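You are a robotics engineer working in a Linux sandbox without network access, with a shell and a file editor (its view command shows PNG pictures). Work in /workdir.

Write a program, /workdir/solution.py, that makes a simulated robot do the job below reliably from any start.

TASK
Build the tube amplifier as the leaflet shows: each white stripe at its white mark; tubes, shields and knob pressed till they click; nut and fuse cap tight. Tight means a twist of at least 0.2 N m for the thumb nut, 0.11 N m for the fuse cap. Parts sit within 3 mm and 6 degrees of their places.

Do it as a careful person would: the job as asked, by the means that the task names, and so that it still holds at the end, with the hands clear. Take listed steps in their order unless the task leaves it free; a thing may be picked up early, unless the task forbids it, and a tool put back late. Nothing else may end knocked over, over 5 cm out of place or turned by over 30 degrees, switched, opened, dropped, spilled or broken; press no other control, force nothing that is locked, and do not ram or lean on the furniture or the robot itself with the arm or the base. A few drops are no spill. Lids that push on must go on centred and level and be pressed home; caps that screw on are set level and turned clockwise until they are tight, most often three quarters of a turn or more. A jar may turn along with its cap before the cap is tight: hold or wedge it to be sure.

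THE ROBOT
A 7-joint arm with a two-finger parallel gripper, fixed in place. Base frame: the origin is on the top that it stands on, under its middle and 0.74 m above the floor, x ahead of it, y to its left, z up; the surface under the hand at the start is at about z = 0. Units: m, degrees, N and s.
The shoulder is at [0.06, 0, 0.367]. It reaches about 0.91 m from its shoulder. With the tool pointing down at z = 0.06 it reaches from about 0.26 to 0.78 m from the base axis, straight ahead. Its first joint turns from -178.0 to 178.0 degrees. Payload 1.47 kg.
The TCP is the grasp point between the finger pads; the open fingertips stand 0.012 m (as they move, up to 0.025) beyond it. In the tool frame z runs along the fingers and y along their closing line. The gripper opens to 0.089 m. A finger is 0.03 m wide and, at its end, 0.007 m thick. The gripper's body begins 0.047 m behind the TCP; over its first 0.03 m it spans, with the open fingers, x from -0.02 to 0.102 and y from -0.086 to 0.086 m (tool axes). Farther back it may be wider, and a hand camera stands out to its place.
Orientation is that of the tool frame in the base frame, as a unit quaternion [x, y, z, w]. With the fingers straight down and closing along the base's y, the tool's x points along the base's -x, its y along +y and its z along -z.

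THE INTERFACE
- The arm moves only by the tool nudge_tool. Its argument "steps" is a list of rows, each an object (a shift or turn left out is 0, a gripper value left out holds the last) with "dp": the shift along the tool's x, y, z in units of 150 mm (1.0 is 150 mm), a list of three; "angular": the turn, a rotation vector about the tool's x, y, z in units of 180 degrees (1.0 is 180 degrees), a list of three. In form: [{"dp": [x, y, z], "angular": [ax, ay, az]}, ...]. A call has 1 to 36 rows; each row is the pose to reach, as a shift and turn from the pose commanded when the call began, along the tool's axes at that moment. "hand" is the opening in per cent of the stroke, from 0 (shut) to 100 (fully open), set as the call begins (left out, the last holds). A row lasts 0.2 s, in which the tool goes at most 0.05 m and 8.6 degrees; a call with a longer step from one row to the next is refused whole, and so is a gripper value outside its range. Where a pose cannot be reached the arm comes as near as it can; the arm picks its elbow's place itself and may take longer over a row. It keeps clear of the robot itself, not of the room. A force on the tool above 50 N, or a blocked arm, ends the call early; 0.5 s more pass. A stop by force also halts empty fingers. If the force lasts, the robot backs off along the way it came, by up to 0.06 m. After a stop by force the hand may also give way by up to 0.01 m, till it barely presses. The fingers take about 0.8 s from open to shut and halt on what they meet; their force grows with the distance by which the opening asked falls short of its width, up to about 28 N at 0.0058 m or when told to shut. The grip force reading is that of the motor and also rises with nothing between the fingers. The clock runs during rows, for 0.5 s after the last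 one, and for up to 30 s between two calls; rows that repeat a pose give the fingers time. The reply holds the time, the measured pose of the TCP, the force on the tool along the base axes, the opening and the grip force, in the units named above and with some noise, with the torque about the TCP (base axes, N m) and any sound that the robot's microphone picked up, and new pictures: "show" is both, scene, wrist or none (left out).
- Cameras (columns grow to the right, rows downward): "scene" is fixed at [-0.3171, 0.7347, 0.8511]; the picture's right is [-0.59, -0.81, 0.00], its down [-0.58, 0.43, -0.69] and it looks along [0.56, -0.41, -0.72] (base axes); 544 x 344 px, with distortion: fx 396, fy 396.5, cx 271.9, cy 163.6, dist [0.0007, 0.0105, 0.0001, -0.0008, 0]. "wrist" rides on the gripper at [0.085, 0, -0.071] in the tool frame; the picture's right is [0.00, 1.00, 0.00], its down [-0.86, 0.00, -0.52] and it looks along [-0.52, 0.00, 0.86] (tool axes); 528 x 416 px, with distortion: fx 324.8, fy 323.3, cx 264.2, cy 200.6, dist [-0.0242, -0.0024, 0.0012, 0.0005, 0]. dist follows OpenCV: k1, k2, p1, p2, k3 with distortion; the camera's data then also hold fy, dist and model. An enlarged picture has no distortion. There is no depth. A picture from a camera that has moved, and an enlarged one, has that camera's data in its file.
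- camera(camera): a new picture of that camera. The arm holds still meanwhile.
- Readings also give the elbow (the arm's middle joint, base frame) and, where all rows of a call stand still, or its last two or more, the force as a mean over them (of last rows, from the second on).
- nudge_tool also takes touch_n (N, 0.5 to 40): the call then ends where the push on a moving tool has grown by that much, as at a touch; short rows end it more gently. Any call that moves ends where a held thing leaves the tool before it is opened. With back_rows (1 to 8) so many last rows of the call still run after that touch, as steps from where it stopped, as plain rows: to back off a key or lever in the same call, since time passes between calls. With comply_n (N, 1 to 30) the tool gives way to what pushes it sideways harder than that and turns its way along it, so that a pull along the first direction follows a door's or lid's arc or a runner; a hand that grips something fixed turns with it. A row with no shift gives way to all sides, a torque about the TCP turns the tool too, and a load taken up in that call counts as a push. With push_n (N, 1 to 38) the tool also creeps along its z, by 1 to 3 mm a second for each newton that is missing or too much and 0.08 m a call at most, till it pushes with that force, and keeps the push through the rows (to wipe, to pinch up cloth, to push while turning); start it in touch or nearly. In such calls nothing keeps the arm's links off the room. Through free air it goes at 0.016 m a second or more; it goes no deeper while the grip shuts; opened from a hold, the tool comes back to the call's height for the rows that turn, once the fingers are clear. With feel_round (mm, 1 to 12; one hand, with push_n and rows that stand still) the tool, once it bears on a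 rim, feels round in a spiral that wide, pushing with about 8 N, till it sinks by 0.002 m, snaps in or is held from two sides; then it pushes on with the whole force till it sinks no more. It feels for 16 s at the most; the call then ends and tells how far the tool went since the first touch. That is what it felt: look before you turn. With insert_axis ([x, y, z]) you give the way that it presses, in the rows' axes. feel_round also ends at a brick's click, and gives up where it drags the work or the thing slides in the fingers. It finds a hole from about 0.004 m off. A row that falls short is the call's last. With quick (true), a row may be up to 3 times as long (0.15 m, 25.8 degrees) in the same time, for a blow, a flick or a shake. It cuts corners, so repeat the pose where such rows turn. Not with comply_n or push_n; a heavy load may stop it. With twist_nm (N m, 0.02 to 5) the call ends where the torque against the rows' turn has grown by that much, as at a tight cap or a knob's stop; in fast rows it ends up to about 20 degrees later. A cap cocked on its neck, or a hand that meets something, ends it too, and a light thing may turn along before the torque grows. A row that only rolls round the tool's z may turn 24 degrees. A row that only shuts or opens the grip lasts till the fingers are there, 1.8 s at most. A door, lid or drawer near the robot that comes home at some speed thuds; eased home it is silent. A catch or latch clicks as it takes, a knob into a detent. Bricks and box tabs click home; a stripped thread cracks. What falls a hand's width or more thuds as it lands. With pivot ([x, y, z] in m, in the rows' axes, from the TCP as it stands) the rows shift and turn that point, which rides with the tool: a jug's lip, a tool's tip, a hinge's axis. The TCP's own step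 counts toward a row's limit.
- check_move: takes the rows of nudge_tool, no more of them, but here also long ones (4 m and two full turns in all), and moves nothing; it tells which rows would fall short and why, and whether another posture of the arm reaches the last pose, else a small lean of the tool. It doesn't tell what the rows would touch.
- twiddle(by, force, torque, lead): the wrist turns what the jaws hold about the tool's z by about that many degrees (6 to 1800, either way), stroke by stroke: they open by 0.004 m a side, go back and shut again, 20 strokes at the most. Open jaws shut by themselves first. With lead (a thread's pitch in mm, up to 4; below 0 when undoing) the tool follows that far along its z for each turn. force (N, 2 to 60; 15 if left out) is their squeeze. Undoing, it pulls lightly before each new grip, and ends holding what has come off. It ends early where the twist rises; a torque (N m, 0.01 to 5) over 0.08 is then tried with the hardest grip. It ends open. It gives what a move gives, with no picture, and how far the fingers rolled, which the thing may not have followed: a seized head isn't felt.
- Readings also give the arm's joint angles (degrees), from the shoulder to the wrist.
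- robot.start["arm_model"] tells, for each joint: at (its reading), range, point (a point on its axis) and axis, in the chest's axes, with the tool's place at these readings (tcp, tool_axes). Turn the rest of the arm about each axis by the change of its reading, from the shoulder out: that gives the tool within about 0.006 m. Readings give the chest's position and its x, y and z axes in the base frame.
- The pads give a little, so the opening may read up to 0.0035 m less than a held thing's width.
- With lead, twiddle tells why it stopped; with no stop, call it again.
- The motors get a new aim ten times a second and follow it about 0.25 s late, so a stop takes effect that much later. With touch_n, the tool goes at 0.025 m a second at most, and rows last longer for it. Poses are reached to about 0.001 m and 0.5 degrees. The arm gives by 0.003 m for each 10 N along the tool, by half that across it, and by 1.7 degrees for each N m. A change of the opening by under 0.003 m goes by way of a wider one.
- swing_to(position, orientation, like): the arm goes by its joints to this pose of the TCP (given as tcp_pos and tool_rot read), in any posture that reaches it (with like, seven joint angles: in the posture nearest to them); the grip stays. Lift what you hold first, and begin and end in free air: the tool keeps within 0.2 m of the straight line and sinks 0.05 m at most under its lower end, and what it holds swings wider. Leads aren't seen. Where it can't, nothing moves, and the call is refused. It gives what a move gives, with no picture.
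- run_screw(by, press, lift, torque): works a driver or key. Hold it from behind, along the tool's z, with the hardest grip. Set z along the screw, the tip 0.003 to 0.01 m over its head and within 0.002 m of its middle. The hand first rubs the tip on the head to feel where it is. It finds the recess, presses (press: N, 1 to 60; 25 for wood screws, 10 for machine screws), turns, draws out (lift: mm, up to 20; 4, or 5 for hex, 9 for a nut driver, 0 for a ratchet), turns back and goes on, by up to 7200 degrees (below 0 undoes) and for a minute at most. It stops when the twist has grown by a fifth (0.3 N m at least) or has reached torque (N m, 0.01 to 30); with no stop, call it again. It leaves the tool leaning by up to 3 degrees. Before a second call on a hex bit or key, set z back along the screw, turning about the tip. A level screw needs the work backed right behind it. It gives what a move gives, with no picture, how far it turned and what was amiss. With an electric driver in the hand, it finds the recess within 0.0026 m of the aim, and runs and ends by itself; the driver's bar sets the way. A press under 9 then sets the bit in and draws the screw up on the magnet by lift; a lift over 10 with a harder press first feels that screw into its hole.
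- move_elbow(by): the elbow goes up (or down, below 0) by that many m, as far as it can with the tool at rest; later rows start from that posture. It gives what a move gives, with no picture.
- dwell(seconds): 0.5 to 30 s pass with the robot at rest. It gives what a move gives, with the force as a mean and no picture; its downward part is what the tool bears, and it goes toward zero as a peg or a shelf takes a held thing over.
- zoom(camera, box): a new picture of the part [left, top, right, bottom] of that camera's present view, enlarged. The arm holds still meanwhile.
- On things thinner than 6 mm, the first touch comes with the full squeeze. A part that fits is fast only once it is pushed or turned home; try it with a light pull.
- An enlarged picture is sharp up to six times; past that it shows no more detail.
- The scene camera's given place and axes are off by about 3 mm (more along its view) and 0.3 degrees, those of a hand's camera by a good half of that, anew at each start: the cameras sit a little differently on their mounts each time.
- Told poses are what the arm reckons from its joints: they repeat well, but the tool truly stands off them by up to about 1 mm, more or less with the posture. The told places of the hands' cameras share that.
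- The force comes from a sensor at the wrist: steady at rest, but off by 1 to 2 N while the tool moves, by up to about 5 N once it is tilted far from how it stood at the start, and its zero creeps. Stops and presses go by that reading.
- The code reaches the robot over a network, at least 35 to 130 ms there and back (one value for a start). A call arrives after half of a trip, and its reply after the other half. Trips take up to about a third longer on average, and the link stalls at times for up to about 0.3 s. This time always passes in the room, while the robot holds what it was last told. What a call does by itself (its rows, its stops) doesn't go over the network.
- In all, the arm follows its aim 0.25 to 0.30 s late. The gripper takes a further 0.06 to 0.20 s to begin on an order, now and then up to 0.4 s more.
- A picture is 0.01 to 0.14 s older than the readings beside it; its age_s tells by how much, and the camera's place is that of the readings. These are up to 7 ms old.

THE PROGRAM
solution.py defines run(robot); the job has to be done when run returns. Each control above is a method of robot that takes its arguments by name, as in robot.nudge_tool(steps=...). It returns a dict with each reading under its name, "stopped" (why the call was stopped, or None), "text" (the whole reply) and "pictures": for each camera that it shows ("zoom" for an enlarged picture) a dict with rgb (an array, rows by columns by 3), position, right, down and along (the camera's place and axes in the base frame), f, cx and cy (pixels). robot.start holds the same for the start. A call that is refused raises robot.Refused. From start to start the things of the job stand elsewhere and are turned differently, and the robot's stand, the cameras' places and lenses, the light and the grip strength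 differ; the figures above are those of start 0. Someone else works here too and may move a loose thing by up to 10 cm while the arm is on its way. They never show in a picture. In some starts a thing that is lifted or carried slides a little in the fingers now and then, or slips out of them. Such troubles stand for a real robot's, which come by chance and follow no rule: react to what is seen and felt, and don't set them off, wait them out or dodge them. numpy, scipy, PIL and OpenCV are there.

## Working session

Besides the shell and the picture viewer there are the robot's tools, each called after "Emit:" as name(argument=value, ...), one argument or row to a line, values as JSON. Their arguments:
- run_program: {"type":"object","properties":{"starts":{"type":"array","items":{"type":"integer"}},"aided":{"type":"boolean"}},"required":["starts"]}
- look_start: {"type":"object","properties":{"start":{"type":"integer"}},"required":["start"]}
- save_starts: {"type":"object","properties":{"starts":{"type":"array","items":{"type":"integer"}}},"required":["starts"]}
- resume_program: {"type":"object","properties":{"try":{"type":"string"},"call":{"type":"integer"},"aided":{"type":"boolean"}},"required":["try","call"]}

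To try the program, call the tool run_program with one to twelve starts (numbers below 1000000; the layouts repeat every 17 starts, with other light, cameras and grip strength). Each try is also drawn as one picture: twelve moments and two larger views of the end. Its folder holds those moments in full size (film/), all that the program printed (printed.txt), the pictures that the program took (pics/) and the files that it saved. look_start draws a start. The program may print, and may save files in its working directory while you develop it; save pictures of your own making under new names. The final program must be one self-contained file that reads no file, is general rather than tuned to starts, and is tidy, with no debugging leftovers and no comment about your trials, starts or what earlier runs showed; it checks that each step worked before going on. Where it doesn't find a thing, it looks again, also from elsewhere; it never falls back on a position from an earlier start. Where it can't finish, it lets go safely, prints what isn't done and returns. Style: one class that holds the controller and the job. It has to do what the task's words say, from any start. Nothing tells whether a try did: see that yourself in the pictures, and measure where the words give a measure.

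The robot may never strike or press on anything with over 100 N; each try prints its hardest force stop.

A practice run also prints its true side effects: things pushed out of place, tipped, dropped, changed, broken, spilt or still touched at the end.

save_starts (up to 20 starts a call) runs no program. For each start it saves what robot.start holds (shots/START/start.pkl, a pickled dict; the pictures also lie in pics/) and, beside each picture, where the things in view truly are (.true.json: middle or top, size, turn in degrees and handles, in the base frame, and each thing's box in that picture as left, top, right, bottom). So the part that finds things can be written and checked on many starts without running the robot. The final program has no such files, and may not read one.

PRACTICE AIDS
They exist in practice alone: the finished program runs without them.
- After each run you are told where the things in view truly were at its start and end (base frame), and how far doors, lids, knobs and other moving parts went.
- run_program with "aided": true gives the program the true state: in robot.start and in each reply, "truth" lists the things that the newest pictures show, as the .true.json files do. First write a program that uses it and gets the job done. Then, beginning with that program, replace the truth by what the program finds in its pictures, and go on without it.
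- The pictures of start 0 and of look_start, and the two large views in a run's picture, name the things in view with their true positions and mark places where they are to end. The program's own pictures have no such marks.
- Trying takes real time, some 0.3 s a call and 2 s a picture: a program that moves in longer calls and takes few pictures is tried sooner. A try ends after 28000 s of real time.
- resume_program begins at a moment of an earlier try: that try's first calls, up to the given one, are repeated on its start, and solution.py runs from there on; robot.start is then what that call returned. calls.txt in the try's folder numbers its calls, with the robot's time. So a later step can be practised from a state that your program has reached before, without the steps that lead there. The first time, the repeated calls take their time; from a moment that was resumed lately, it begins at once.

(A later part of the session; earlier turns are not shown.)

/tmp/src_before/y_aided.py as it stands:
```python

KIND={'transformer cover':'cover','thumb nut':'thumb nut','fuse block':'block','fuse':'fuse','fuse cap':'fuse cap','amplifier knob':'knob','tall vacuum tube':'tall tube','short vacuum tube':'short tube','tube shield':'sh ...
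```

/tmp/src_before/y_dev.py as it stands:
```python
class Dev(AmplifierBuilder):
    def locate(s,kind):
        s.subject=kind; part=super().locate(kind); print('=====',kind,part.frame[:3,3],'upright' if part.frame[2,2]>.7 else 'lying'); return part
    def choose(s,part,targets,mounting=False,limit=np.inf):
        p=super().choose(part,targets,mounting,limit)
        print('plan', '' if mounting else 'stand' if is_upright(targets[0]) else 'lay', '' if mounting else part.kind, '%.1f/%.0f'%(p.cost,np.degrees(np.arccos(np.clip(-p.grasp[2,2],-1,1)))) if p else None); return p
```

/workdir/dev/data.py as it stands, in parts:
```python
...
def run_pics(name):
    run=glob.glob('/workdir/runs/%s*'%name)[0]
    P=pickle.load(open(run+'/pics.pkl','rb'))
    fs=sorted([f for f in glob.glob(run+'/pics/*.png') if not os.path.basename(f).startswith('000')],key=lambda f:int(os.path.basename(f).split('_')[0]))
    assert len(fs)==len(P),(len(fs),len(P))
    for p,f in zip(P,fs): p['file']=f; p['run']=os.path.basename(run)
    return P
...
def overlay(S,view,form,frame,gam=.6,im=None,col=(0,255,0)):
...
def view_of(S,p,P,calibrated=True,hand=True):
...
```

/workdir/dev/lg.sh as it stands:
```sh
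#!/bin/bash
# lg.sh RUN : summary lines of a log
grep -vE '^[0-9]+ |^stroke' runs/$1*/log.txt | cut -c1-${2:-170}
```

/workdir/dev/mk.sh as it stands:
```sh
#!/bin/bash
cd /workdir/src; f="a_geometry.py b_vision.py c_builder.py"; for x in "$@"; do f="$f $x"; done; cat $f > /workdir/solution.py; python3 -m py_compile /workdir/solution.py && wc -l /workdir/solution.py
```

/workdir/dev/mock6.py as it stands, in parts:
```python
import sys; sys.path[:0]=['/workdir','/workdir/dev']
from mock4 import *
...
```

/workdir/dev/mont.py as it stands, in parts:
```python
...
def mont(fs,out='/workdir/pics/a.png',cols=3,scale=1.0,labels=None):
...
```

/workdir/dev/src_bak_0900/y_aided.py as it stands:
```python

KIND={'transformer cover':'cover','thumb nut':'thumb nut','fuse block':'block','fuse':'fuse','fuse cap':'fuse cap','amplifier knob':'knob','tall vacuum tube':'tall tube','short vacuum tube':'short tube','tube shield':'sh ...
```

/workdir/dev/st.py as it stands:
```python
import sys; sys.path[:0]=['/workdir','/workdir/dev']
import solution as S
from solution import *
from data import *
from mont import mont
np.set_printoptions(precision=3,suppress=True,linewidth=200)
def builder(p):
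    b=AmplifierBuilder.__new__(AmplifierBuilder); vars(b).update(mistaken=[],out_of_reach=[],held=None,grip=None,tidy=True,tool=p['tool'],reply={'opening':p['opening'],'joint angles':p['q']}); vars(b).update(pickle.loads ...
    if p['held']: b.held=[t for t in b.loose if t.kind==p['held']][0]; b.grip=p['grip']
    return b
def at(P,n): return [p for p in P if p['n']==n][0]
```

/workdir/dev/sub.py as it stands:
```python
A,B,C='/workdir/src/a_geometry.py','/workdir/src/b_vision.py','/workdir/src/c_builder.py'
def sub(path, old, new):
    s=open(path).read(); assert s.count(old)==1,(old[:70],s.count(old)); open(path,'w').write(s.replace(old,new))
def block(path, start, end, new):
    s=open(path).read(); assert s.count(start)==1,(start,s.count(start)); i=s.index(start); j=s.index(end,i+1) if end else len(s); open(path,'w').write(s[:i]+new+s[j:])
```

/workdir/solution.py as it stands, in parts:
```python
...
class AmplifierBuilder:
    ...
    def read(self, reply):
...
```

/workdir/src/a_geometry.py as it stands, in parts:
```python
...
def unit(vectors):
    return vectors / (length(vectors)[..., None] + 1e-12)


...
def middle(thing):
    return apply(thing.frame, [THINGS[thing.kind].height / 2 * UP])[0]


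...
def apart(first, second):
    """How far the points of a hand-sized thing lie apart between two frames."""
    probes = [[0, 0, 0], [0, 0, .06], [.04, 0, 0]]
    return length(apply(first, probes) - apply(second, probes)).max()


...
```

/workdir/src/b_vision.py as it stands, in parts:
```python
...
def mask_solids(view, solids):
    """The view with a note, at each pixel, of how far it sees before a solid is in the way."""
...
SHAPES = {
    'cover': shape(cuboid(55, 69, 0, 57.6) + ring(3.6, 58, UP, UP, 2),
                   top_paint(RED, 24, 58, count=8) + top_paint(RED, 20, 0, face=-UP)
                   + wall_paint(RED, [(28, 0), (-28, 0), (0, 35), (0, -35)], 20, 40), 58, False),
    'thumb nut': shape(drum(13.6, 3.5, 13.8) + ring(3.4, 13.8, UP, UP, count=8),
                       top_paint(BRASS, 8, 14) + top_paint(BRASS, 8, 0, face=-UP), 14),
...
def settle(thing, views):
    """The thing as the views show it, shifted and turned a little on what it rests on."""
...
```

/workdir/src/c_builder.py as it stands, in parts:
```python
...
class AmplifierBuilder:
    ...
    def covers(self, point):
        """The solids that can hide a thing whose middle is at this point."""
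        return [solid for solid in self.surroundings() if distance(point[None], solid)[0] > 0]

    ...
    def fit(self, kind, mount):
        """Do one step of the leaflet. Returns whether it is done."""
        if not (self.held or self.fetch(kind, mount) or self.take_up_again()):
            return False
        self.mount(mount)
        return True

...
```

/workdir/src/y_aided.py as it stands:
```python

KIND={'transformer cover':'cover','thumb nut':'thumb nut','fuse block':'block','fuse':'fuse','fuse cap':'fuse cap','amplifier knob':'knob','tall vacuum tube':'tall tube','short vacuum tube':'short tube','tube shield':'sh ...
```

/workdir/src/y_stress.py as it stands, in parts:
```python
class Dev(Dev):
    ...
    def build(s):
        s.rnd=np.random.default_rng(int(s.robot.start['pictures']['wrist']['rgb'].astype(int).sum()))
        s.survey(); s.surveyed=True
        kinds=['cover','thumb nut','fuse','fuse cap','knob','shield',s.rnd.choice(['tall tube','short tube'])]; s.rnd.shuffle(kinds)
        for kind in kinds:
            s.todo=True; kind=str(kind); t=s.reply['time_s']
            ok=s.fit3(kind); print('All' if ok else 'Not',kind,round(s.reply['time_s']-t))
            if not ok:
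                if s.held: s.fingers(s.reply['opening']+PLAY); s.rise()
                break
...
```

```bash
cd /workdir; python3 - <<'E'
import sys; sys.path[:0]=['/workdir/dev']
from sub import *
sub('/workdir/src/y_stress.py',"""kinds=['cover','thumb nut','fuse','fuse cap','knob','shield',s.rnd.choice(['tall tube','short tube'])]; s.rnd.shuffle(kinds)""","""kinds=['thumb nut','fuse cap','knob']; s.rnd.shuffle(kinds); kinds=kinds+[s.rnd.choice(['cover','fuse'])]+kinds""")
E
grep -q '^LIMIT' src/y_stress.py || echo 'LIMIT=1150' >> src/y_stress.py; dev/mk.sh y_aided.py y_dev.py y_stress.py z_log.py; python3 -c "import ast;ast.parse(open('solution.py').read())"
```

```text
2310 /workdir/solution.py
```

Emit:
run_program(
  starts=[238,243,256,258,259,261,266,268],
  aided=true,
)

```text
start 238: the program ran to its end; ended at 1150 s after 822 calls; force stops 0; side effects: none; picture: runs/042_start238/film.png
truly, at the start (base frame, m): amplifier chassis middle [0.233, 0.184, 0.06], turned -87.0 degrees; transformer cover middle [0.38, -0.014, 0.029], turned 85.0 degrees; tall vacuum tube middle [0.339, 0.482, 0.056], turned -97.0 degrees; tall vacuum tube middle [0.157, 0.433, 0.017], turned 83.0 degrees; short vacuum tube middle [0.312, 0.417, 0.042], turned -87.0 degrees; short vacuum tube middle [0.132, 0.564, 0.037], turned -153.0 degrees; tube shield middle [0.342, 0.583, 0.039], turned 93.0 degrees; tube shield middle [0.457, 0.631, 0.039], turned -105.0 degrees; thumb nut middle [0.28, -0.239, 0.007], turned 95.0 degrees; fuse cap middle [0.256, -0.15, 0.013], turned -167.0 degrees; amplifier knob middle [0.282, -0.012, 0.009], turned 125.0 degrees; leaflet middle [0.545, 0.209, 0.133], turned -91.0 degrees; fuse block middle [0.249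, -0.096, 0.007], turned -88.0 degrees
truly, at the end (base frame, m): amplifier chassis middle [0.233, 0.184, 0.06], turned -87.0 degrees; transformer cover middle [0.38, -0.014, 0.029], turned 85.0 degrees; tall vacuum tube middle [0.339, 0.482, 0.056], turned -97.0 degrees; tall vacuum tube middle [0.157, 0.433, 0.017], turned 83.0 degrees; short vacuum tube middle [0.312, 0.417, 0.042], turned -87.0 degrees; short vacuum tube middle [0.132, 0.564, 0.037], turned -153.0 degrees; tube shield middle [0.342, 0.583, 0.039], turned 93.0 degrees; tube shield middle [0.457, 0.631, 0.039], turned -105.0 degrees; thumb nut middle [0.423, -0.177, 0.007], turned 160.0 degrees; fuse cap middle [-0.073, 0.491, 0.013], turned -170.0 degrees; amplifier knob middle [0.28, -0.013, 0.009], turned 125.0 degrees; fuse block middle [0.249, -0.096, 0.007], turned -88.0 degrees; leaflet middle [0.545, 0.209, 0.133], turned -91.0 degrees
dev time limit
All knob 128
All fuse cap 214
thumb nut: there is no way to take it
cpu 171 MB 418 calls 823 pics 174 robot time 1150.2

start 243: the program ran to its end; ended at 1150 s after 843 calls; force stops 0; side effects: none; picture: runs/042_start243/film.png
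truly, at the start (base frame, m): amplifier chassis middle [0.325, -0.098, 0.06], turned -126.0 degrees; transformer cover middle [0.142, -0.408, 0.029], turned -19.0 degrees; tall vacuum tube middle [0.74, 0.167, 0.017], turned 111.0 degrees; tall vacuum tube middle [0.332, 0.144, 0.017], turned -38.0 degrees; short vacuum tube middle [0.592, 0.077, 0.042], turned -127.0 degrees; short vacuum tube middle [0.403, 0.285, 0.037], turned -19.0 degrees; tube shield middle [0.719, 0.204, 0.039], turned -2.0 degrees; tube shield middle [0.641, 0.263, 0.039], turned 148.0 degrees; thumb nut middle [0.219, 0.007, 0.007], turned 134.0 degrees; fuse cap middle [0.159, -0.246, 0.013], turned -90.0 degrees; amplifier knob middle [0.263, -0.343, 0.009], turned 68.0 degrees; tube holder middle [0.607, 0.124, 0.009], turned -152.0 degrees
truly, at the end (base frame, m): amplifier chassis middle [0.325, -0.098, 0.06], turned -126.0 degrees; transformer cover middle [0.142, -0.408, 0.029], turned -19.0 degrees; tall vacuum tube middle [0.74, 0.167, 0.017], turned 111.0 degrees; tall vacuum tube middle [0.332, 0.144, 0.017], turned -38.0 degrees; short vacuum tube middle [0.592, 0.077, 0.042], turned -127.0 degrees; short vacuum tube middle [0.403, 0.285, 0.037], turned -19.0 degrees; tube shield middle [0.719, 0.204, 0.039], turned -2.0 degrees; tube shield middle [0.641, 0.263, 0.039], turned 148.0 degrees; thumb nut middle [0.521, 0.292, 0.007], turned 82.0 degrees; fuse cap middle [0.145, -0.205, 0.013], turned -68.0 degrees; amplifier knob middle [0.441, 0.17, 0.009], turned -15.0 degrees; tube holder middle [0.607, 0.124, 0.009], turned -152.0 degrees; leaflet middle [0.554, -0.216, 0.133], turned -133.0 degrees
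dev time limit
All thumb nut 118
fuse cap: it slipped out of the fingers
All fuse cap 188
All knob 246
All fuse 106
All thumb nut 205
All fuse cap 126
cpu 124 MB 445 calls 844 pics 208 robot time 1150.3

start 256: the program ran to its end; ended at 830 s after 688 calls; force stops 0; side effects: none; picture: runs/042_start256/film.png
truly, at the start (base frame, m): amplifier chassis middle [0.328, -0.016, 0.06], turned -139.0 degrees; transformer cover middle [0.222, -0.297, 0.029], turned 141.0 degrees; tall vacuum tube middle [0.526, 0.283, 0.017], turned 43.0 degrees; tall vacuum tube middle [0.446, 0.224, 0.017], turned 52.0 degrees; short vacuum tube middle [0.546, 0.078, 0.042], turned -108.0 degrees; short vacuum tube middle [0.587, 0.318, 0.037], turned -155.0 degrees; tube shield middle [0.471, 0.368, 0.039], turned -60.0 degrees; tube shield middle [0.736, 0.082, 0.039], turned 108.0 degrees; fuse cap middle [0.134, -0.279, 0.013], turned 180.0 degrees; amplifier knob middle [0.193, -0.234, 0.009], turned -129.0 degrees; leaflet middle [0.565, -0.124, 0.133], turned -131.0 degrees; fuse block middle [0.172, -0.142, 0.007], turned -161.0 degrees; tube holder middle [0.544, 0.127, 0.009], turned -133.0 degrees
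truly, at the end (base frame, m): amplifier chassis middle [0.328, -0.016, 0.06], turned -139.0 degrees; transformer cover middle [0.222, -0.297, 0.029], turned 141.0 degrees; fuse middle [0.172, -0.142, 0.016], turned -161.0 degrees; tall vacuum tube middle [0.526, 0.283, 0.017], turned 43.0 degrees; tall vacuum tube middle [0.446, 0.224, 0.017], turned 52.0 degrees; short vacuum tube middle [0.546, 0.078, 0.042], turned -108.0 degrees; short vacuum tube middle [0.587, 0.318, 0.037], turned -155.0 degrees; tube shield middle [0.471, 0.368, 0.039], turned -60.0 degrees; tube shield middle [0.736, 0.082, 0.039], turned 108.0 degrees; thumb nut middle [0.002, -0.235, 0.007], turned -63.0 degrees; fuse cap middle [0.134, -0.279, 0.013], turned 180.0 degrees; amplifier knob middle [0.193, -0.234, 0.009], turned -129.0 degrees; fuse block middle [0.172, -0.142, 0.007], turned -161.0 degrees; leaflet middle [0.565, -0.124, 0.133], turned -131.0 degrees
knob: there is no way to take it
knob: there is no way to take it
knob: there is no way to take it
Not knob 751
cpu 74 MB 441 calls 688 pics 191 robot time 829.4

start 258: the program ran to its end; ended at 1151 s after 882 calls; force stops 0; side effects: none; picture: runs/042_start258/film.png
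truly, at the start (base frame, m): amplifier chassis middle [0.259, -0.105, 0.06], turned -142.0 degrees; transformer cover middle [0.13, -0.333, 0.029], turned -139.0 degrees; tall vacuum tube middle [0.64, -0.049, 0.017], turned -151.0 degrees; tall vacuum tube middle [0.409, 0.087, 0.056], turned -177.0 degrees; short vacuum tube middle [0.516, -0.038, 0.037], turned 109.0 degrees; short vacuum tube middle [0.558, 0.217, 0.037], turned 7.0 degrees; tube shield middle [0.296, 0.184, 0.039], turned 37.0 degrees; tube shield middle [0.465, 0.253, 0.039], turned -88.0 degrees; thumb nut middle [0.406, -0.16, 0.007], turned -6.0 degrees; fuse cap middle [0.227, -0.398, 0.013], turned 28.0 degrees; amplifier knob middle [0.078, -0.385, 0.009], turned 118.0 degrees; leaflet middle [0.483, -0.302, 0.133], turned -137.0 degrees; tube holder middle [0.455, 0.068, 0.009], turned -157.0 degrees
truly, at the end (base frame, m): amplifier chassis middle [0.259, -0.105, 0.06], turned -142.0 degrees; transformer cover middle [0.131, -0.364, 0.029], turned -141.0 degrees; tall vacuum tube middle [0.64, -0.049, 0.017], turned -151.0 degrees; tall vacuum tube middle [0.409, 0.087, 0.056], turned -177.0 degrees; short vacuum tube middle [0.516, -0.038, 0.037], turned 109.0 degrees; short vacuum tube middle [0.558, 0.217, 0.037], turned 7.0 degrees; tube shield middle [0.296, 0.184, 0.039], turned 37.0 degrees; tube shield middle [0.465, 0.253, 0.039], turned -88.0 degrees; thumb nut middle [0.406, -0.16, 0.007], turned -6.0 degrees; fuse cap middle [0.314, 0.396, 0.013], turned -55.0 degrees; amplifier knob middle [0.099, -0.511, 0.009], turned 99.0 degrees; fuse block middle [0.098, -0.255, 0.007], turned -136.0 degrees; leaflet middle [0.483, -0.302, 0.133], turned -137.0 degrees
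dev time limit
All fuse cap 292
knob: there is no way to take it
cpu 114 MB 444 calls 883 pics 175 robot time 1151.2

start 259: the program ran to its end; ended at 1150 s after 756 calls; force stops 0; side effects: none; picture: runs/042_start259/film.png
truly, at the start (base frame, m): amplifier chassis middle [0.255, 0.085, 0.06], turned -97.0 degrees; transformer cover middle [0.249, -0.284, 0.029], turned 113.0 degrees; tall vacuum tube middle [0.34, 0.37, 0.056], turned -74.0 degrees; tall vacuum tube middle [0.271, 0.299, 0.056], turned -109.0 degrees; short vacuum tube middle [0.341, 0.3, 0.042], turned -64.0 degrees; short vacuum tube middle [0.212, 0.524, 0.037], turned -96.0 degrees; tube shield middle [0.169, 0.334, 0.039], turned 80.0 degrees; tube shield middle [0.245, 0.457, 0.039], turned -4.0 degrees; thumb nut middle [0.258, -0.109, 0.007], turned -155.0 degrees; fuse cap middle [0.313, -0.107, 0.013], turned 124.0 degrees; amplifier knob middle [0.447, -0.181, 0.009], turned 53.0 degrees; leaflet middle [0.516, 0.184, 0.133], turned -92.0 degrees; fuse block middle [0.313, -0.179, 0.007], turned -76.0 degrees
truly, at the end (base frame, m): 
dev time limit
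fuse cap: the fingers met something
All fuse cap 494
thumb nut: it slipped out of the fingers
All thumb nut 459
cpu 171 MB 443 calls 757 pics 182 robot time 1150.2

start 261: the program ran to its end; ended at 926 s after 721 calls; force stops 0; side effects: amp cover was dropped, not set down; amp nut was dropped, not set down; picture: runs/042_start261/film.png
truly, at the start (base frame, m): amplifier chassis middle [0.295, -0.067, 0.06], turned -144.0 degrees; transformer cover middle [0.169, -0.446, 0.029], turned -36.0 degrees; tall vacuum tube middle [0.574, 0.093, 0.017], turned 137.0 degrees; tall vacuum tube middle [0.431, 0.189, 0.056], turned -146.0 degrees; short vacuum tube middle [0.598, 0.029, 0.037], turned 80.0 degrees; short vacuum tube middle [0.472, 0.246, 0.042], turned -136.0 degrees; tube shield middle [0.703, 0.053, 0.039], turned -45.0 degrees; tube shield middle [0.643, 0.172, 0.039], turned -42.0 degrees; thumb nut middle [0.007, -0.267, 0.007], turned 120.0 degrees; fuse cap middle [0.135, -0.321, 0.013], turned 5.0 degrees; amplifier knob middle [0.15, -0.262, 0.009], turned 125.0 degrees; leaflet middle [0.477, -0.216, 0.133], turned -133.0 degrees
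truly, at the end (base frame, m): amplifier chassis middle [0.295, -0.067, 0.06], turned -144.0 degrees; transformer cover middle [0.173, -0.436, 0.029], turned -35.0 degrees; fuse middle [0.109, -0.171, 0.016], turned -109.0 degrees; tall vacuum tube middle [0.574, 0.093, 0.017], turned 137.0 degrees; tall vacuum tube middle [0.431, 0.189, 0.056], turned -146.0 degrees; short vacuum tube middle [0.598, 0.029, 0.037], turned 80.0 degrees; short vacuum tube middle [0.472, 0.246, 0.042], turned -136.0 degrees; tube shield middle [0.703, 0.053, 0.039], turned -45.0 degrees; tube shield middle [0.643, 0.172, 0.039], turned -42.0 degrees; fuse cap middle [0.121, -0.323, 0.013], turned -5.0 degrees; fuse block middle [0.109, -0.171, 0.007], turned -109.0 degrees; leaflet middle [0.477, -0.216, 0.133], turned -133.0 degrees
All knob 158
All thumb nut 112
All fuse cap 95
All cover 102
All knob 105
All thumb nut 160
All fuse cap 113
cpu 100 MB 423 calls 721 pics 172 robot time 925.8

start 266: the program ran to its end; ended at 891 s after 500 calls; force stops 0; side effects: pressed on wallx- with the arm or base; picture: runs/042_start266/film.png
truly, at the start (base frame, m): amplifier chassis middle [0.239, 0.187, 0.06], turned -94.0 degrees; transformer cover middle [0.392, 0.024, 0.029], turned 58.0 degrees; tall vacuum tube middle [0.34, 0.551, 0.056], turned -60.0 degrees; tall vacuum tube middle [0.155, 0.485, 0.017], turned -60.0 degrees; short vacuum tube middle [0.336, 0.379, 0.037], turned -153.0 degrees; short vacuum tube middle [0.183, 0.59, 0.037], turned 78.0 degrees; tube shield middle [0.456, 0.483, 0.039], turned -134.0 degrees; tube shield middle [0.091, 0.662, 0.039], turned -43.0 degrees; thumb nut middle [0.382, -0.07, 0.007], turned -158.0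 degrees; fuse cap middle [0.463, -0.09, 0.013], turned 11.0 degrees; amplifier knob middle [0.261, -0.174, 0.009], turned 134.0 degrees; tube holder middle [0.315, 0.508, 0.009], turned -75.0 degrees
truly, at the end (base frame, m): amplifier chassis middle [0.239, 0.187, 0.06], turned -94.0 degrees; transformer cover middle [0.392, 0.024, 0.029], turned 58.0 degrees; fuse middle [0.29, -0.04, 0.016], turned -111.0 degrees; tall vacuum tube middle [0.34, 0.551, 0.056], turned -60.0 degrees; tall vacuum tube middle [0.155, 0.485, 0.017], turned -60.0 degrees; short vacuum tube middle [0.336, 0.379, 0.037], turned -153.0 degrees; short vacuum tube middle [0.183, 0.59, 0.037], turned 78.0 degrees; tube shield middle [0.456, 0.483, 0.039], turned -134.0 degrees; tube shield middle [0.091, 0.662, 0.039], turned -43.0 degrees; thumb nut middle [0.382, -0.07, 0.007], turned -158.0 degrees; fuse cap middle [0.418, 0.018, 0.071], turned 35.0 degrees; amplifier knob middle [0.261, -0.174, 0.009], turned 134.0 degrees; fuse block middle [0.29, -0.04, 0.007], turned -111.0 degrees; leaflet middle [0.556, 0.2, 0.133], turned -90.0 degrees
Not fuse cap 809
186 look_at/travel/swing 0  t271 p 60.0 ['the upper arm leant on something, up to 183 N', 'hardest p
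cpu 331 MB 468 calls 500 pics 160 robot time 890.8

start 268: the program ran to its end; ended at 1152 s after 812 calls; force stops 0; side effects: none; picture: runs/042_start268/film.png
truly, at the start (base frame, m): amplifier chassis middle [0.272, -0.058, 0.06], turned -126.0 degrees; transformer cover middle [0.15, -0.367, 0.029], turned 97.0 degrees; tall vacuum tube middle [0.616, 0.166, 0.017], turned 134.0 degrees; tall vacuum tube middle [0.524, -0.105, 0.017], turned -42.0 degrees; short vacuum tube middle [0.645, 0.093, 0.015], turned 57.0 degrees; short vacuum tube middle [0.412, 0.154, 0.037], turned 123.0 degrees; tube shield middle [0.594, 0.26, 0.039], turned -50.0 degrees; tube shield middle [0.639, -0.023, 0.039], turned 116.0 degrees; fuse cap middle [0.328, -0.201, 0.013], turned -104.0 degrees; amplifier knob middle [-0.016, -0.299, 0.009], turned -84.0 degrees; leaflet middle [0.522, -0.268, 0.133], turned -135.0 degrees; tube holder middle [0.509, 0.092, 0.009], turned -133.0 degrees
truly, at the end (base frame, m): amplifier chassis middle [0.272, -0.058, 0.06], turned -126.0 degrees; transformer cover middle [0.224, -0.336, 0.029], turned -1.0 degrees; tall vacuum tube middle [0.616, 0.166, 0.017], turned 134.0 degrees; tall vacuum tube middle [0.524, -0.105, 0.017], turned -42.0 degrees; short vacuum tube middle [0.645, 0.093, 0.015], turned 57.0 degrees; short vacuum tube middle [0.412, 0.154, 0.037], turned 123.0 degrees; tube shield middle [0.594, 0.26, 0.039], turned -50.0 degrees; tube shield middle [0.639, -0.023, 0.039], turned 116.0 degrees; thumb nut middle [0.429, 0.366, 0.007], turned 150.0 degrees; fuse cap middle [0.294, 0.276, 0.013], turned -164.0 degrees; amplifier knob middle [0.071, -0.324, 0.009], turned -99.0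 degrees; tube holder middle [0.509, 0.092, 0.009], turned -133.0 degrees
dev time limit
All knob 124
All thumb nut 195
All fuse cap 262
All cover 216
All knob 120
cpu 141 MB 442 calls 813 pics 190 robot time 1151.5
```

```bash
cd /workdir; sed -n '/^176 /,/^192 /p' runs/042_start266/log.txt | cut -c1-330; dev/lg.sh 042_start266 150 | grep -vE '^(measure|check_)' | head -30; for s in 238 256 258 259; do echo "=== $s"; dev/lg.sh 042_start$s 130 | grep -vE '^(measure|check_|  truth .* True tilt 0|survey)' | awk '{ if ($0 ~ /^plan (stand|lay) .* None/) {n++; next} if (n>2) print "   (" n " plans None)"; n=0; print }' | awk '/DROP/{c++} {a[NR]=$0} END{for(i=NR-26;i<=NR;i++) if (i>0) print a[i]}'; done
```

```text
176 sweep/look_at/travel 1 {'hand': 78.65} t248 p 232.2 280.3 278.2 F 0.3 0.0 -0.1 Mz 0.01 o69.8 q 57 -24 1 149 1 56 -17 
177 look_at/travel/swing 0  t251 p 134.7 617.3 278.1 F 0.3 -0.3 0.3 Mz 0.01 o69.8 q 81 32 2 81 -1 67 9 
178 recover/search/sweep camera
179 sweep/look_at/travel 1 {'hand': 78.65} t252 p 134.7 617.3 278.1 F 0.3 -0.5 0.2 Mz 0.01 o69.8 q 81 32 2 81 -1 67 9 
180 look_at/travel/swing 0  t255 p 451.6 542.4 278.4 F 0.1 -0.5 0.3 Mz 0.0 o69.8 q 53 44 2 60 -2 75 -95 
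181 sweep/look_at/travel 2  t256 p 451.1 541.8 238.2 F 0.3 -0.3 0.0 Mz 0.0 o69.8 q 53 45 2 66 -2 69 -95 
182 recover/search/sweep camera
183 sweep/look_at/travel 9 {'hand': 78.65} t264 p 387.6 406.7 549.8 F 0.1 -0.4 0.2 Mz 0.0 o69.8 q 48 17 5 58 -1 105 -98 
184 look_at/travel/swing swing_to REFUSED it found no way there; nothing moved
185 look_at/travel/swing 0  t266 p 140.6 251.9 634.6 F 0.3 -0.2 0.4 Mz 0.01 o69.8 q 71 -25 1 88 0 118 -93 
186 look_at/travel/swing 0  t271 p 60.0 70.7 568.2 F 0.2 -0.4 0.2 Mz 0.01 o69.8 q 90 -62 0 116 0 126 -88 ['the upper arm leant on something, up to 183 N', 'hardest press of base, trunk or arm so far: 183 N', 'stopped: the arm was blocked (upper arm on something outside']
187 sweep/look_at/travel 4 {'hand': 78.65} t274 p 125.3 121.3 698.2 F 0.1 -0.3 0.1 Mz 0.01 o69.8 q 93 -34 -8 76 -8 138 -98 ['hardest press of base, trunk or arm so far: 183 N']
188 look_at/travel/swing 0  t277 p 160.8 -103.1 697.2 F 0.1 -0.6 -0.2 Mz 0.0 o69.8 q -42 -29 2 73 -5 141 -43 ['hardest press of base, trunk or arm so far: 183 N']
189 look_at/travel/swing 0  t280 p -71.7 -72.2 698.5 F -0.6 -0.3 0.2 Mz -0.01 o69.8 q -138 -24 0 69 -10 145 35 ['hardest press of base, trunk or arm so far: 183 N']
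190 sweep/look_at/travel 10  t282 p -202.3 -187.9 357.9 F -0.4 -0.1 0.3 Mz -0.01 o69.8 q -136 -21 -3 132 -7 80 43 ['hardest press of base, trunk or arm so far: 183 N']
191 recover/search/sweep camera
192 sweep/look_at/travel 5 {'hand': 78.65} t300 p -205.0 -160.6 238.9 F 0.1 -0.3 0.0 Mz 0.01 o69.8 q -138 -25 -11 156 -6 48 36 ['hardest press of base, trunk or arm so far: 183 N']
survey 0.79 [ 0.8 -5.7] 0.12
stock 14 0.65 block 1.10 [290. -40.   7.] holder 0.98 [315. 508.   9.] tall tube 1.06 [339. 551.  56.] thumb nut 1.03 [382. -70.   7.] tall tube 1.02 
  truth fuse cap True tilt 0 mine 0 err [-0.6  0.5 -0.5]
===== fuse cap [ 0.4624 -0.0895  0.    ] upright
plan   5.1/16
DROP fuse cap 0.39 [0.4208 0.0156 0.2649] 124.0
 fuse cap: it slipped out of the fingers
stock 6 0.75 missing ['fuse cap']
stock 13 0.7 missing ['fuse cap']
stock 14 0.58 fuse 0.76 [  72. -181.    3.] missing ['fuse cap']
stock 6 0.75 missing ['fuse cap']
stock 10 0.7 missing ['fuse cap']
stock 14 0.58 missing ['fuse cap']
stock 6 0.75 missing ['fuse cap']
stock 13 0.7 missing ['fuse cap']
stock 14 0.58 fuse 0.93 [290. -40.  16.] fuse cap 0.59 [500. 400.  13.] missing []
  truth fuse cap False tilt 0 mine 90 err [ 81.7 381.6 -58. ]
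stock 5 0.75 missing ['fuse cap']
stock 10 0.7 missing ['fuse cap']
stock 14 0.58 missing ['fuse cap']
Not fuse cap 809
=== 238
===== thumb nut [0.0229 0.4944 0.014 ] overturned
plan lay thumb nut 2.4/175
  truth thumb nut True tilt 180 mine 180 err [0.1 0.4 0. ]
===== thumb nut [0.0231 0.4944 0.014 ] overturned
plan lay thumb nut 2.3/175
  truth thumb nut True tilt 180 mine 180 err [0.1 0.2 0. ]
===== thumb nut [0.0231 0.4932 0.014 ] overturned
plan lay thumb nut 2.4/175
  truth thumb nut True tilt 180 mine 180 err [0.6 0.  0. ]
===== thumb nut [0.0226 0.495  0.014 ] overturned
plan lay thumb nut 2.4/175
  truth thumb nut True tilt 180 mine 180 err [-0.4  0.6  0. ]
===== thumb nut [0.0226 0.4946 0.014 ] overturned
plan lay thumb nut 2.4/175
thumb nut: there is no way to take it
stock 6 0.75 missing []
  truth thumb nut True tilt 180 mine 180 err [0.2 0.4 0. ]
===== thumb nut [0.0232 0.4954 0.014 ] overturned
plan lay thumb nut 2.4/175
===== thumb nut [0.0239 0.4943 0.014 ] overturned
plan lay thumb nut 2.3/175
  truth thumb nut True tilt 180 mine 180 err [ 0.  -0.4  0. ]
===== thumb nut [0.0231 0.4945 0.014 ] overturned
plan lay thumb nut 2.3/175
  truth thumb nut True tilt 180 mine 180 err [-0.3  0.2  0. ]
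===== thumb nut [ 0.4237 -0.1778  0.014 ] overturned
plan lay thumb nut 2.3/175
=== 256
plan   5.1/25
knob: there is no way to take it
stock 6 0.75 missing []
===== knob [ 0.1936 -0.2342  0.    ] upright
plan   5.5/25
===== knob [ 0.1934 -0.2339  0.    ] upright
plan   5.2/25
===== knob [ 0.1934 -0.2339  0.    ] upright
plan   5.1/25
===== knob [ 0.1936 -0.2341  0.    ] upright
plan   5.3/25
===== knob [ 0.1929 -0.2339  0.    ] upright
plan   5.3/25
===== knob [ 0.1933 -0.2343  0.    ] upright
plan   5.3/25
===== knob [ 0.1933 -0.2339  0.    ] upright
plan   5.1/25
===== knob [ 0.1934 -0.2342  0.    ] upright
plan   5.2/25
===== knob [ 0.1934 -0.234   0.    ] upright
plan   5.2/25
===== knob [ 0.1936 -0.2339  0.    ] upright
plan   5.1/25
===== knob [ 0.1934 -0.2337  0.    ] upright
plan   5.1/25
knob: there is no way to take it
Not knob 751
=== 258
plan   None
plan stand knob 0.0/0
===== knob [ 0.1    -0.5106  0.    ] upright
plan   None
plan stand knob 0.0/0
===== knob [ 0.1003 -0.5104  0.    ] upright
plan   None
plan stand knob 0.0/0
===== knob [ 0.1002 -0.5104  0.    ] upright
plan   None
plan stand knob 0.0/0
===== knob [ 0.1    -0.5102  0.    ] upright
plan   None
plan stand knob 0.0/0
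===== knob [ 0.0997 -0.5111  0.    ] upright
plan   None
plan stand knob 0.0/0
===== knob [ 0.1004 -0.5108  0.    ] upright
plan   None
plan stand knob 0.0/0
===== knob [ 0.1001 -0.5111  0.    ] upright
plan   None
plan stand knob 0.0/0
===== knob [ 0.0993 -0.511   0.    ] upright
plan   None
plan stand knob 0.0/0
knob: there is no way to take it
=== 259
plan lay thumb nut 4.2/155
===== thumb nut [0.0017 0.3964 0.014 ] overturned
plan lay thumb nut 13.2/125
thumb nut: it slipped out of the fingers
stock 3 0.75 missing ['thumb nut']
stock 11 0.7 thumb nut 0.76 [ -3. 411.   7.] missing []
  truth thumb nut True tilt 180 mine 180 err [ 0.2 -0.3  0. ]
===== thumb nut [-0.0018  0.4097  0.014 ] overturned
plan lay thumb nut 13.2/125
  truth thumb nut True tilt 90 mine 90 err [ 0.4 -0.6 -0.5]
===== thumb nut [-0.0009  0.4043  0.0135] lying
plan lay thumb nut 3.2/90
  truth thumb nut True tilt 90 mine 90 err [-0.3 -0.7 -0.5]
===== thumb nut [ 0.5526 -0.1189  0.0135] lying
plan stand thumb nut 2.9/65
===== thumb nut [-0.0609  0.4776  0.    ] upright
plan   5.4/25
GOT thumb nut 1024.0
All thumb nut 459
===== knob [ 0.4461 -0.1808  0.    ] upright
plan   4.7/25
DROP knob 0.27 [ 0.4175 -0.1711  0.1932] 1065.4
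 knob: it slipped out of the fingers
stock 4 0.75 knob 0.92 [ 374. -207.    9.] missing []
  truth knob True tilt 180 mine 180 err [-0.5  0.2  0. ]
===== knob [ 0.3735 -0.2068  0.018 ] overturned
plan lay knob 2.1/175
```

```bash
cd /workdir; for s in 256 258; do grep -B1 check_place\ knob runs/042_start$s/log.txt | grep -v '^--' | tail -4 | cut -c1-140; done; grep -E 'put_down(/let_go/fingers)? |DROP|GOT' runs/042_start261/log.txt | grep -vE 'travel|check_grip|let_go [0-9]' | grep -E "touch_n|DROP|GOT" | cut -c1-190
echo q2; cat runs/03[89]*/log.txt | grep ' q ' | sed -E 's/.* q (-?[0-9]+) (-?[0-9]+) .*/\2/' | awk '$1<-20{h[int($1/5)*5]++} END {for (k in h) print k, h[k]}' | sort -n | tr '\n' ';'
cat > /tmp/t9.py <<'E'
import sys; sys.path[:0]=['/workdir/dev']
from st import *
ims=[];lab=[]
for run in ('042_start256','042_start258'):
    P=run_pics(run); M=[p for p in P if p['who'].endswith('check_place') and p['subject']=='knob']
    for p in M[-2:]:
        b=builder(p); part=[t for t in b.loose if t.kind=='knob'][0]; v=mask_solids(view_of(S,p,P),b.covers(middle(part))); fit=settle(part,[v])
        print(run,p['n'],fit.scores,(fit.frame-part.frame)[:3,3]*1000,apart(fit.frame,part.frame),unit(v.frame[:3,3]-middle(part)))
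        ims+= [p['file'],overlay(S,v,SHAPES['knob'],part.frame)]; lab+=[run,p['n']]
mont(ims,labels=lab,scale=.6,cols=4)
E
dev/mk.sh y_aided.py; python3 /tmp/t9.py
```

```text
675 fit3/take/check_place zoom
check_place knob [0.027 0.   ] like 0.03 moved [-1.3  5.3  0. ] axis [0. 0. 1.]
688 fit3/take/check_place zoom
check_place knob [0.0596 0.    ] like 0.07 moved [-5.8  8.5  0. ] axis [0. 0. 1.]
842 set_aside/take/check_place zoom
check_place knob [0.5051 0.0249] like 0.60 moved [ 0.6 -0.6  0. ] axis [ 0. -0.  1.]
868 set_aside/take/check_place zoom
check_place knob [0.5653 0.5131] like 0.79 moved [0.3 0.1 0. ] axis [-0.  0.  1.]
DROP knob 0.48 [ 0.2207 -0.2601  0.197 ] 124.6
149 fit3/set_aside/put_down 12 {'touch_n': 2.5} t204 p 336.4 427.7 25.3 F -0.2 -3.1 0.6 Mz 0.25 o31.1 q 78 72 0 70 -45 91 151 ['stopped in row 7: the force on the tool changed by as much a']
GOT knob 231.8
178 mount/put_back/put_down 12 {'touch_n': 2.5} t237 p 351.6 421.5 32.8 F 0.5 0.2 0.4 Mz 0.01 o31.5 q 53 53 1 87 3 65 7 ['stopped in row 6: the force on the tool changed by as much a']
DROP thumb nut 0.47 [ 0.1072 -0.2597  0.2107] 273.1
GOT thumb nut 343.7
265 mount/put_back/put_down 12 {'touch_n': 2.5} t348 p 119.0 -254.0 31.2 F -0.1 0.4 0.3 Mz 0.0 o27.6 q -70 20 -6 155 10 21 -4 ['stopped in row 6: the force on the tool changed by as much a']
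DROP fuse cap -0.38 [ 0.14   -0.3237  0.0712] 368.9
GOT fuse cap 438.8
347 mount/put_back/put_down 12 {'touch_n': 2.5} t443 p 140.0 -322.6 37.9 F 0.2 0.8 0.5 Mz 0.05 o25.9 q -66 28 -4 135 -17 40 -15 ['stopped in row 5: the force on the tool changed by as much a
DROP cover 0.19 [ 0.1709 -0.4433  0.2182] 463.9
GOT cover 538.5
426 mount/put_back/put_down 12 {'touch_n': 2.5} t544 p 174.1 -433.9 55.5 F 0.5 -0.3 -0.4 Mz -0.03 o56.0 q -66 28 -11 136 -50 9 -80 ['stopped in row 6: the force on the tool changed by as muc
DROP knob -0.02 [0.3521 0.4221 0.1195] 581.7
GOT knob 645.0
507 mount/put_back/put_down 12 {'touch_n': 2.5} t650 p 354.2 420.7 32.3 F 0.8 -0.2 0.5 Mz -0.05 o31.5 q 53 54 2 86 0 66 3 ['stopped in row 7: the force on the tool changed by as much a']
DROP thumb nut 0.28 [ 0.1361 -0.2468  0.2099] 683.9
602 fit3/set_aside/put_down 12 {'touch_n': 2.5} t777 p 459.7 412.9 27.0 F 0.2 -3.4 0.0 Mz 0.24 o28.0 q 68 76 -4 61 -51 86 142 ['stopped in row 6: the force on the tool changed by as much a']
GOT thumb nut 805.0
631 mount/put_back/put_down 12 {'touch_n': 2.5} t810 p 473.2 403.5 30.6 F 0.8 0.2 0.0 Mz -0.01 o28.0 q 43 58 1 78 0 60 4 ['stopped in row 6: the force on the tool changed by as much a']
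DROP fuse cap 0.08 [ 0.139  -0.3196  0.1506] 844.1
GOT fuse cap 918.5
719 mount/put_back/put_down 12 {'touch_n': 2.5} t923 p 125.7 -325.2 38.6 F 0.6 1.1 -0.1 Mz 0.07 o25.5 q -65 27 -6 138 -23 36 -20 ['stopped in row 6: the force on the tool changed by as much 
q2
-55 1;-45 11;-40 22;-35 56;-30 151;-25 418;-20 469;2190 /workdir/solution.py
042_start256 675 [0.027 0.   ] [-1.296  5.348  0.   ] 0.0055028603342545225 [ 0.488 -0.569  0.662]
042_start256 688 [0.06 0.  ] [-5.85   8.481  0.   ] 0.010302899904545033 [ 0.49  -0.567  0.663]
042_start258 842 [0.505 0.025] [ 0.599 -0.573  0.   ] 0.0008289667765036415 [ 0.198 -0.371  0.907]
042_start258 868 [0.565 0.513] [0.293 0.111 0.   ] 0.0003136544955649543 [ 0.429 -0.053  0.902]
```

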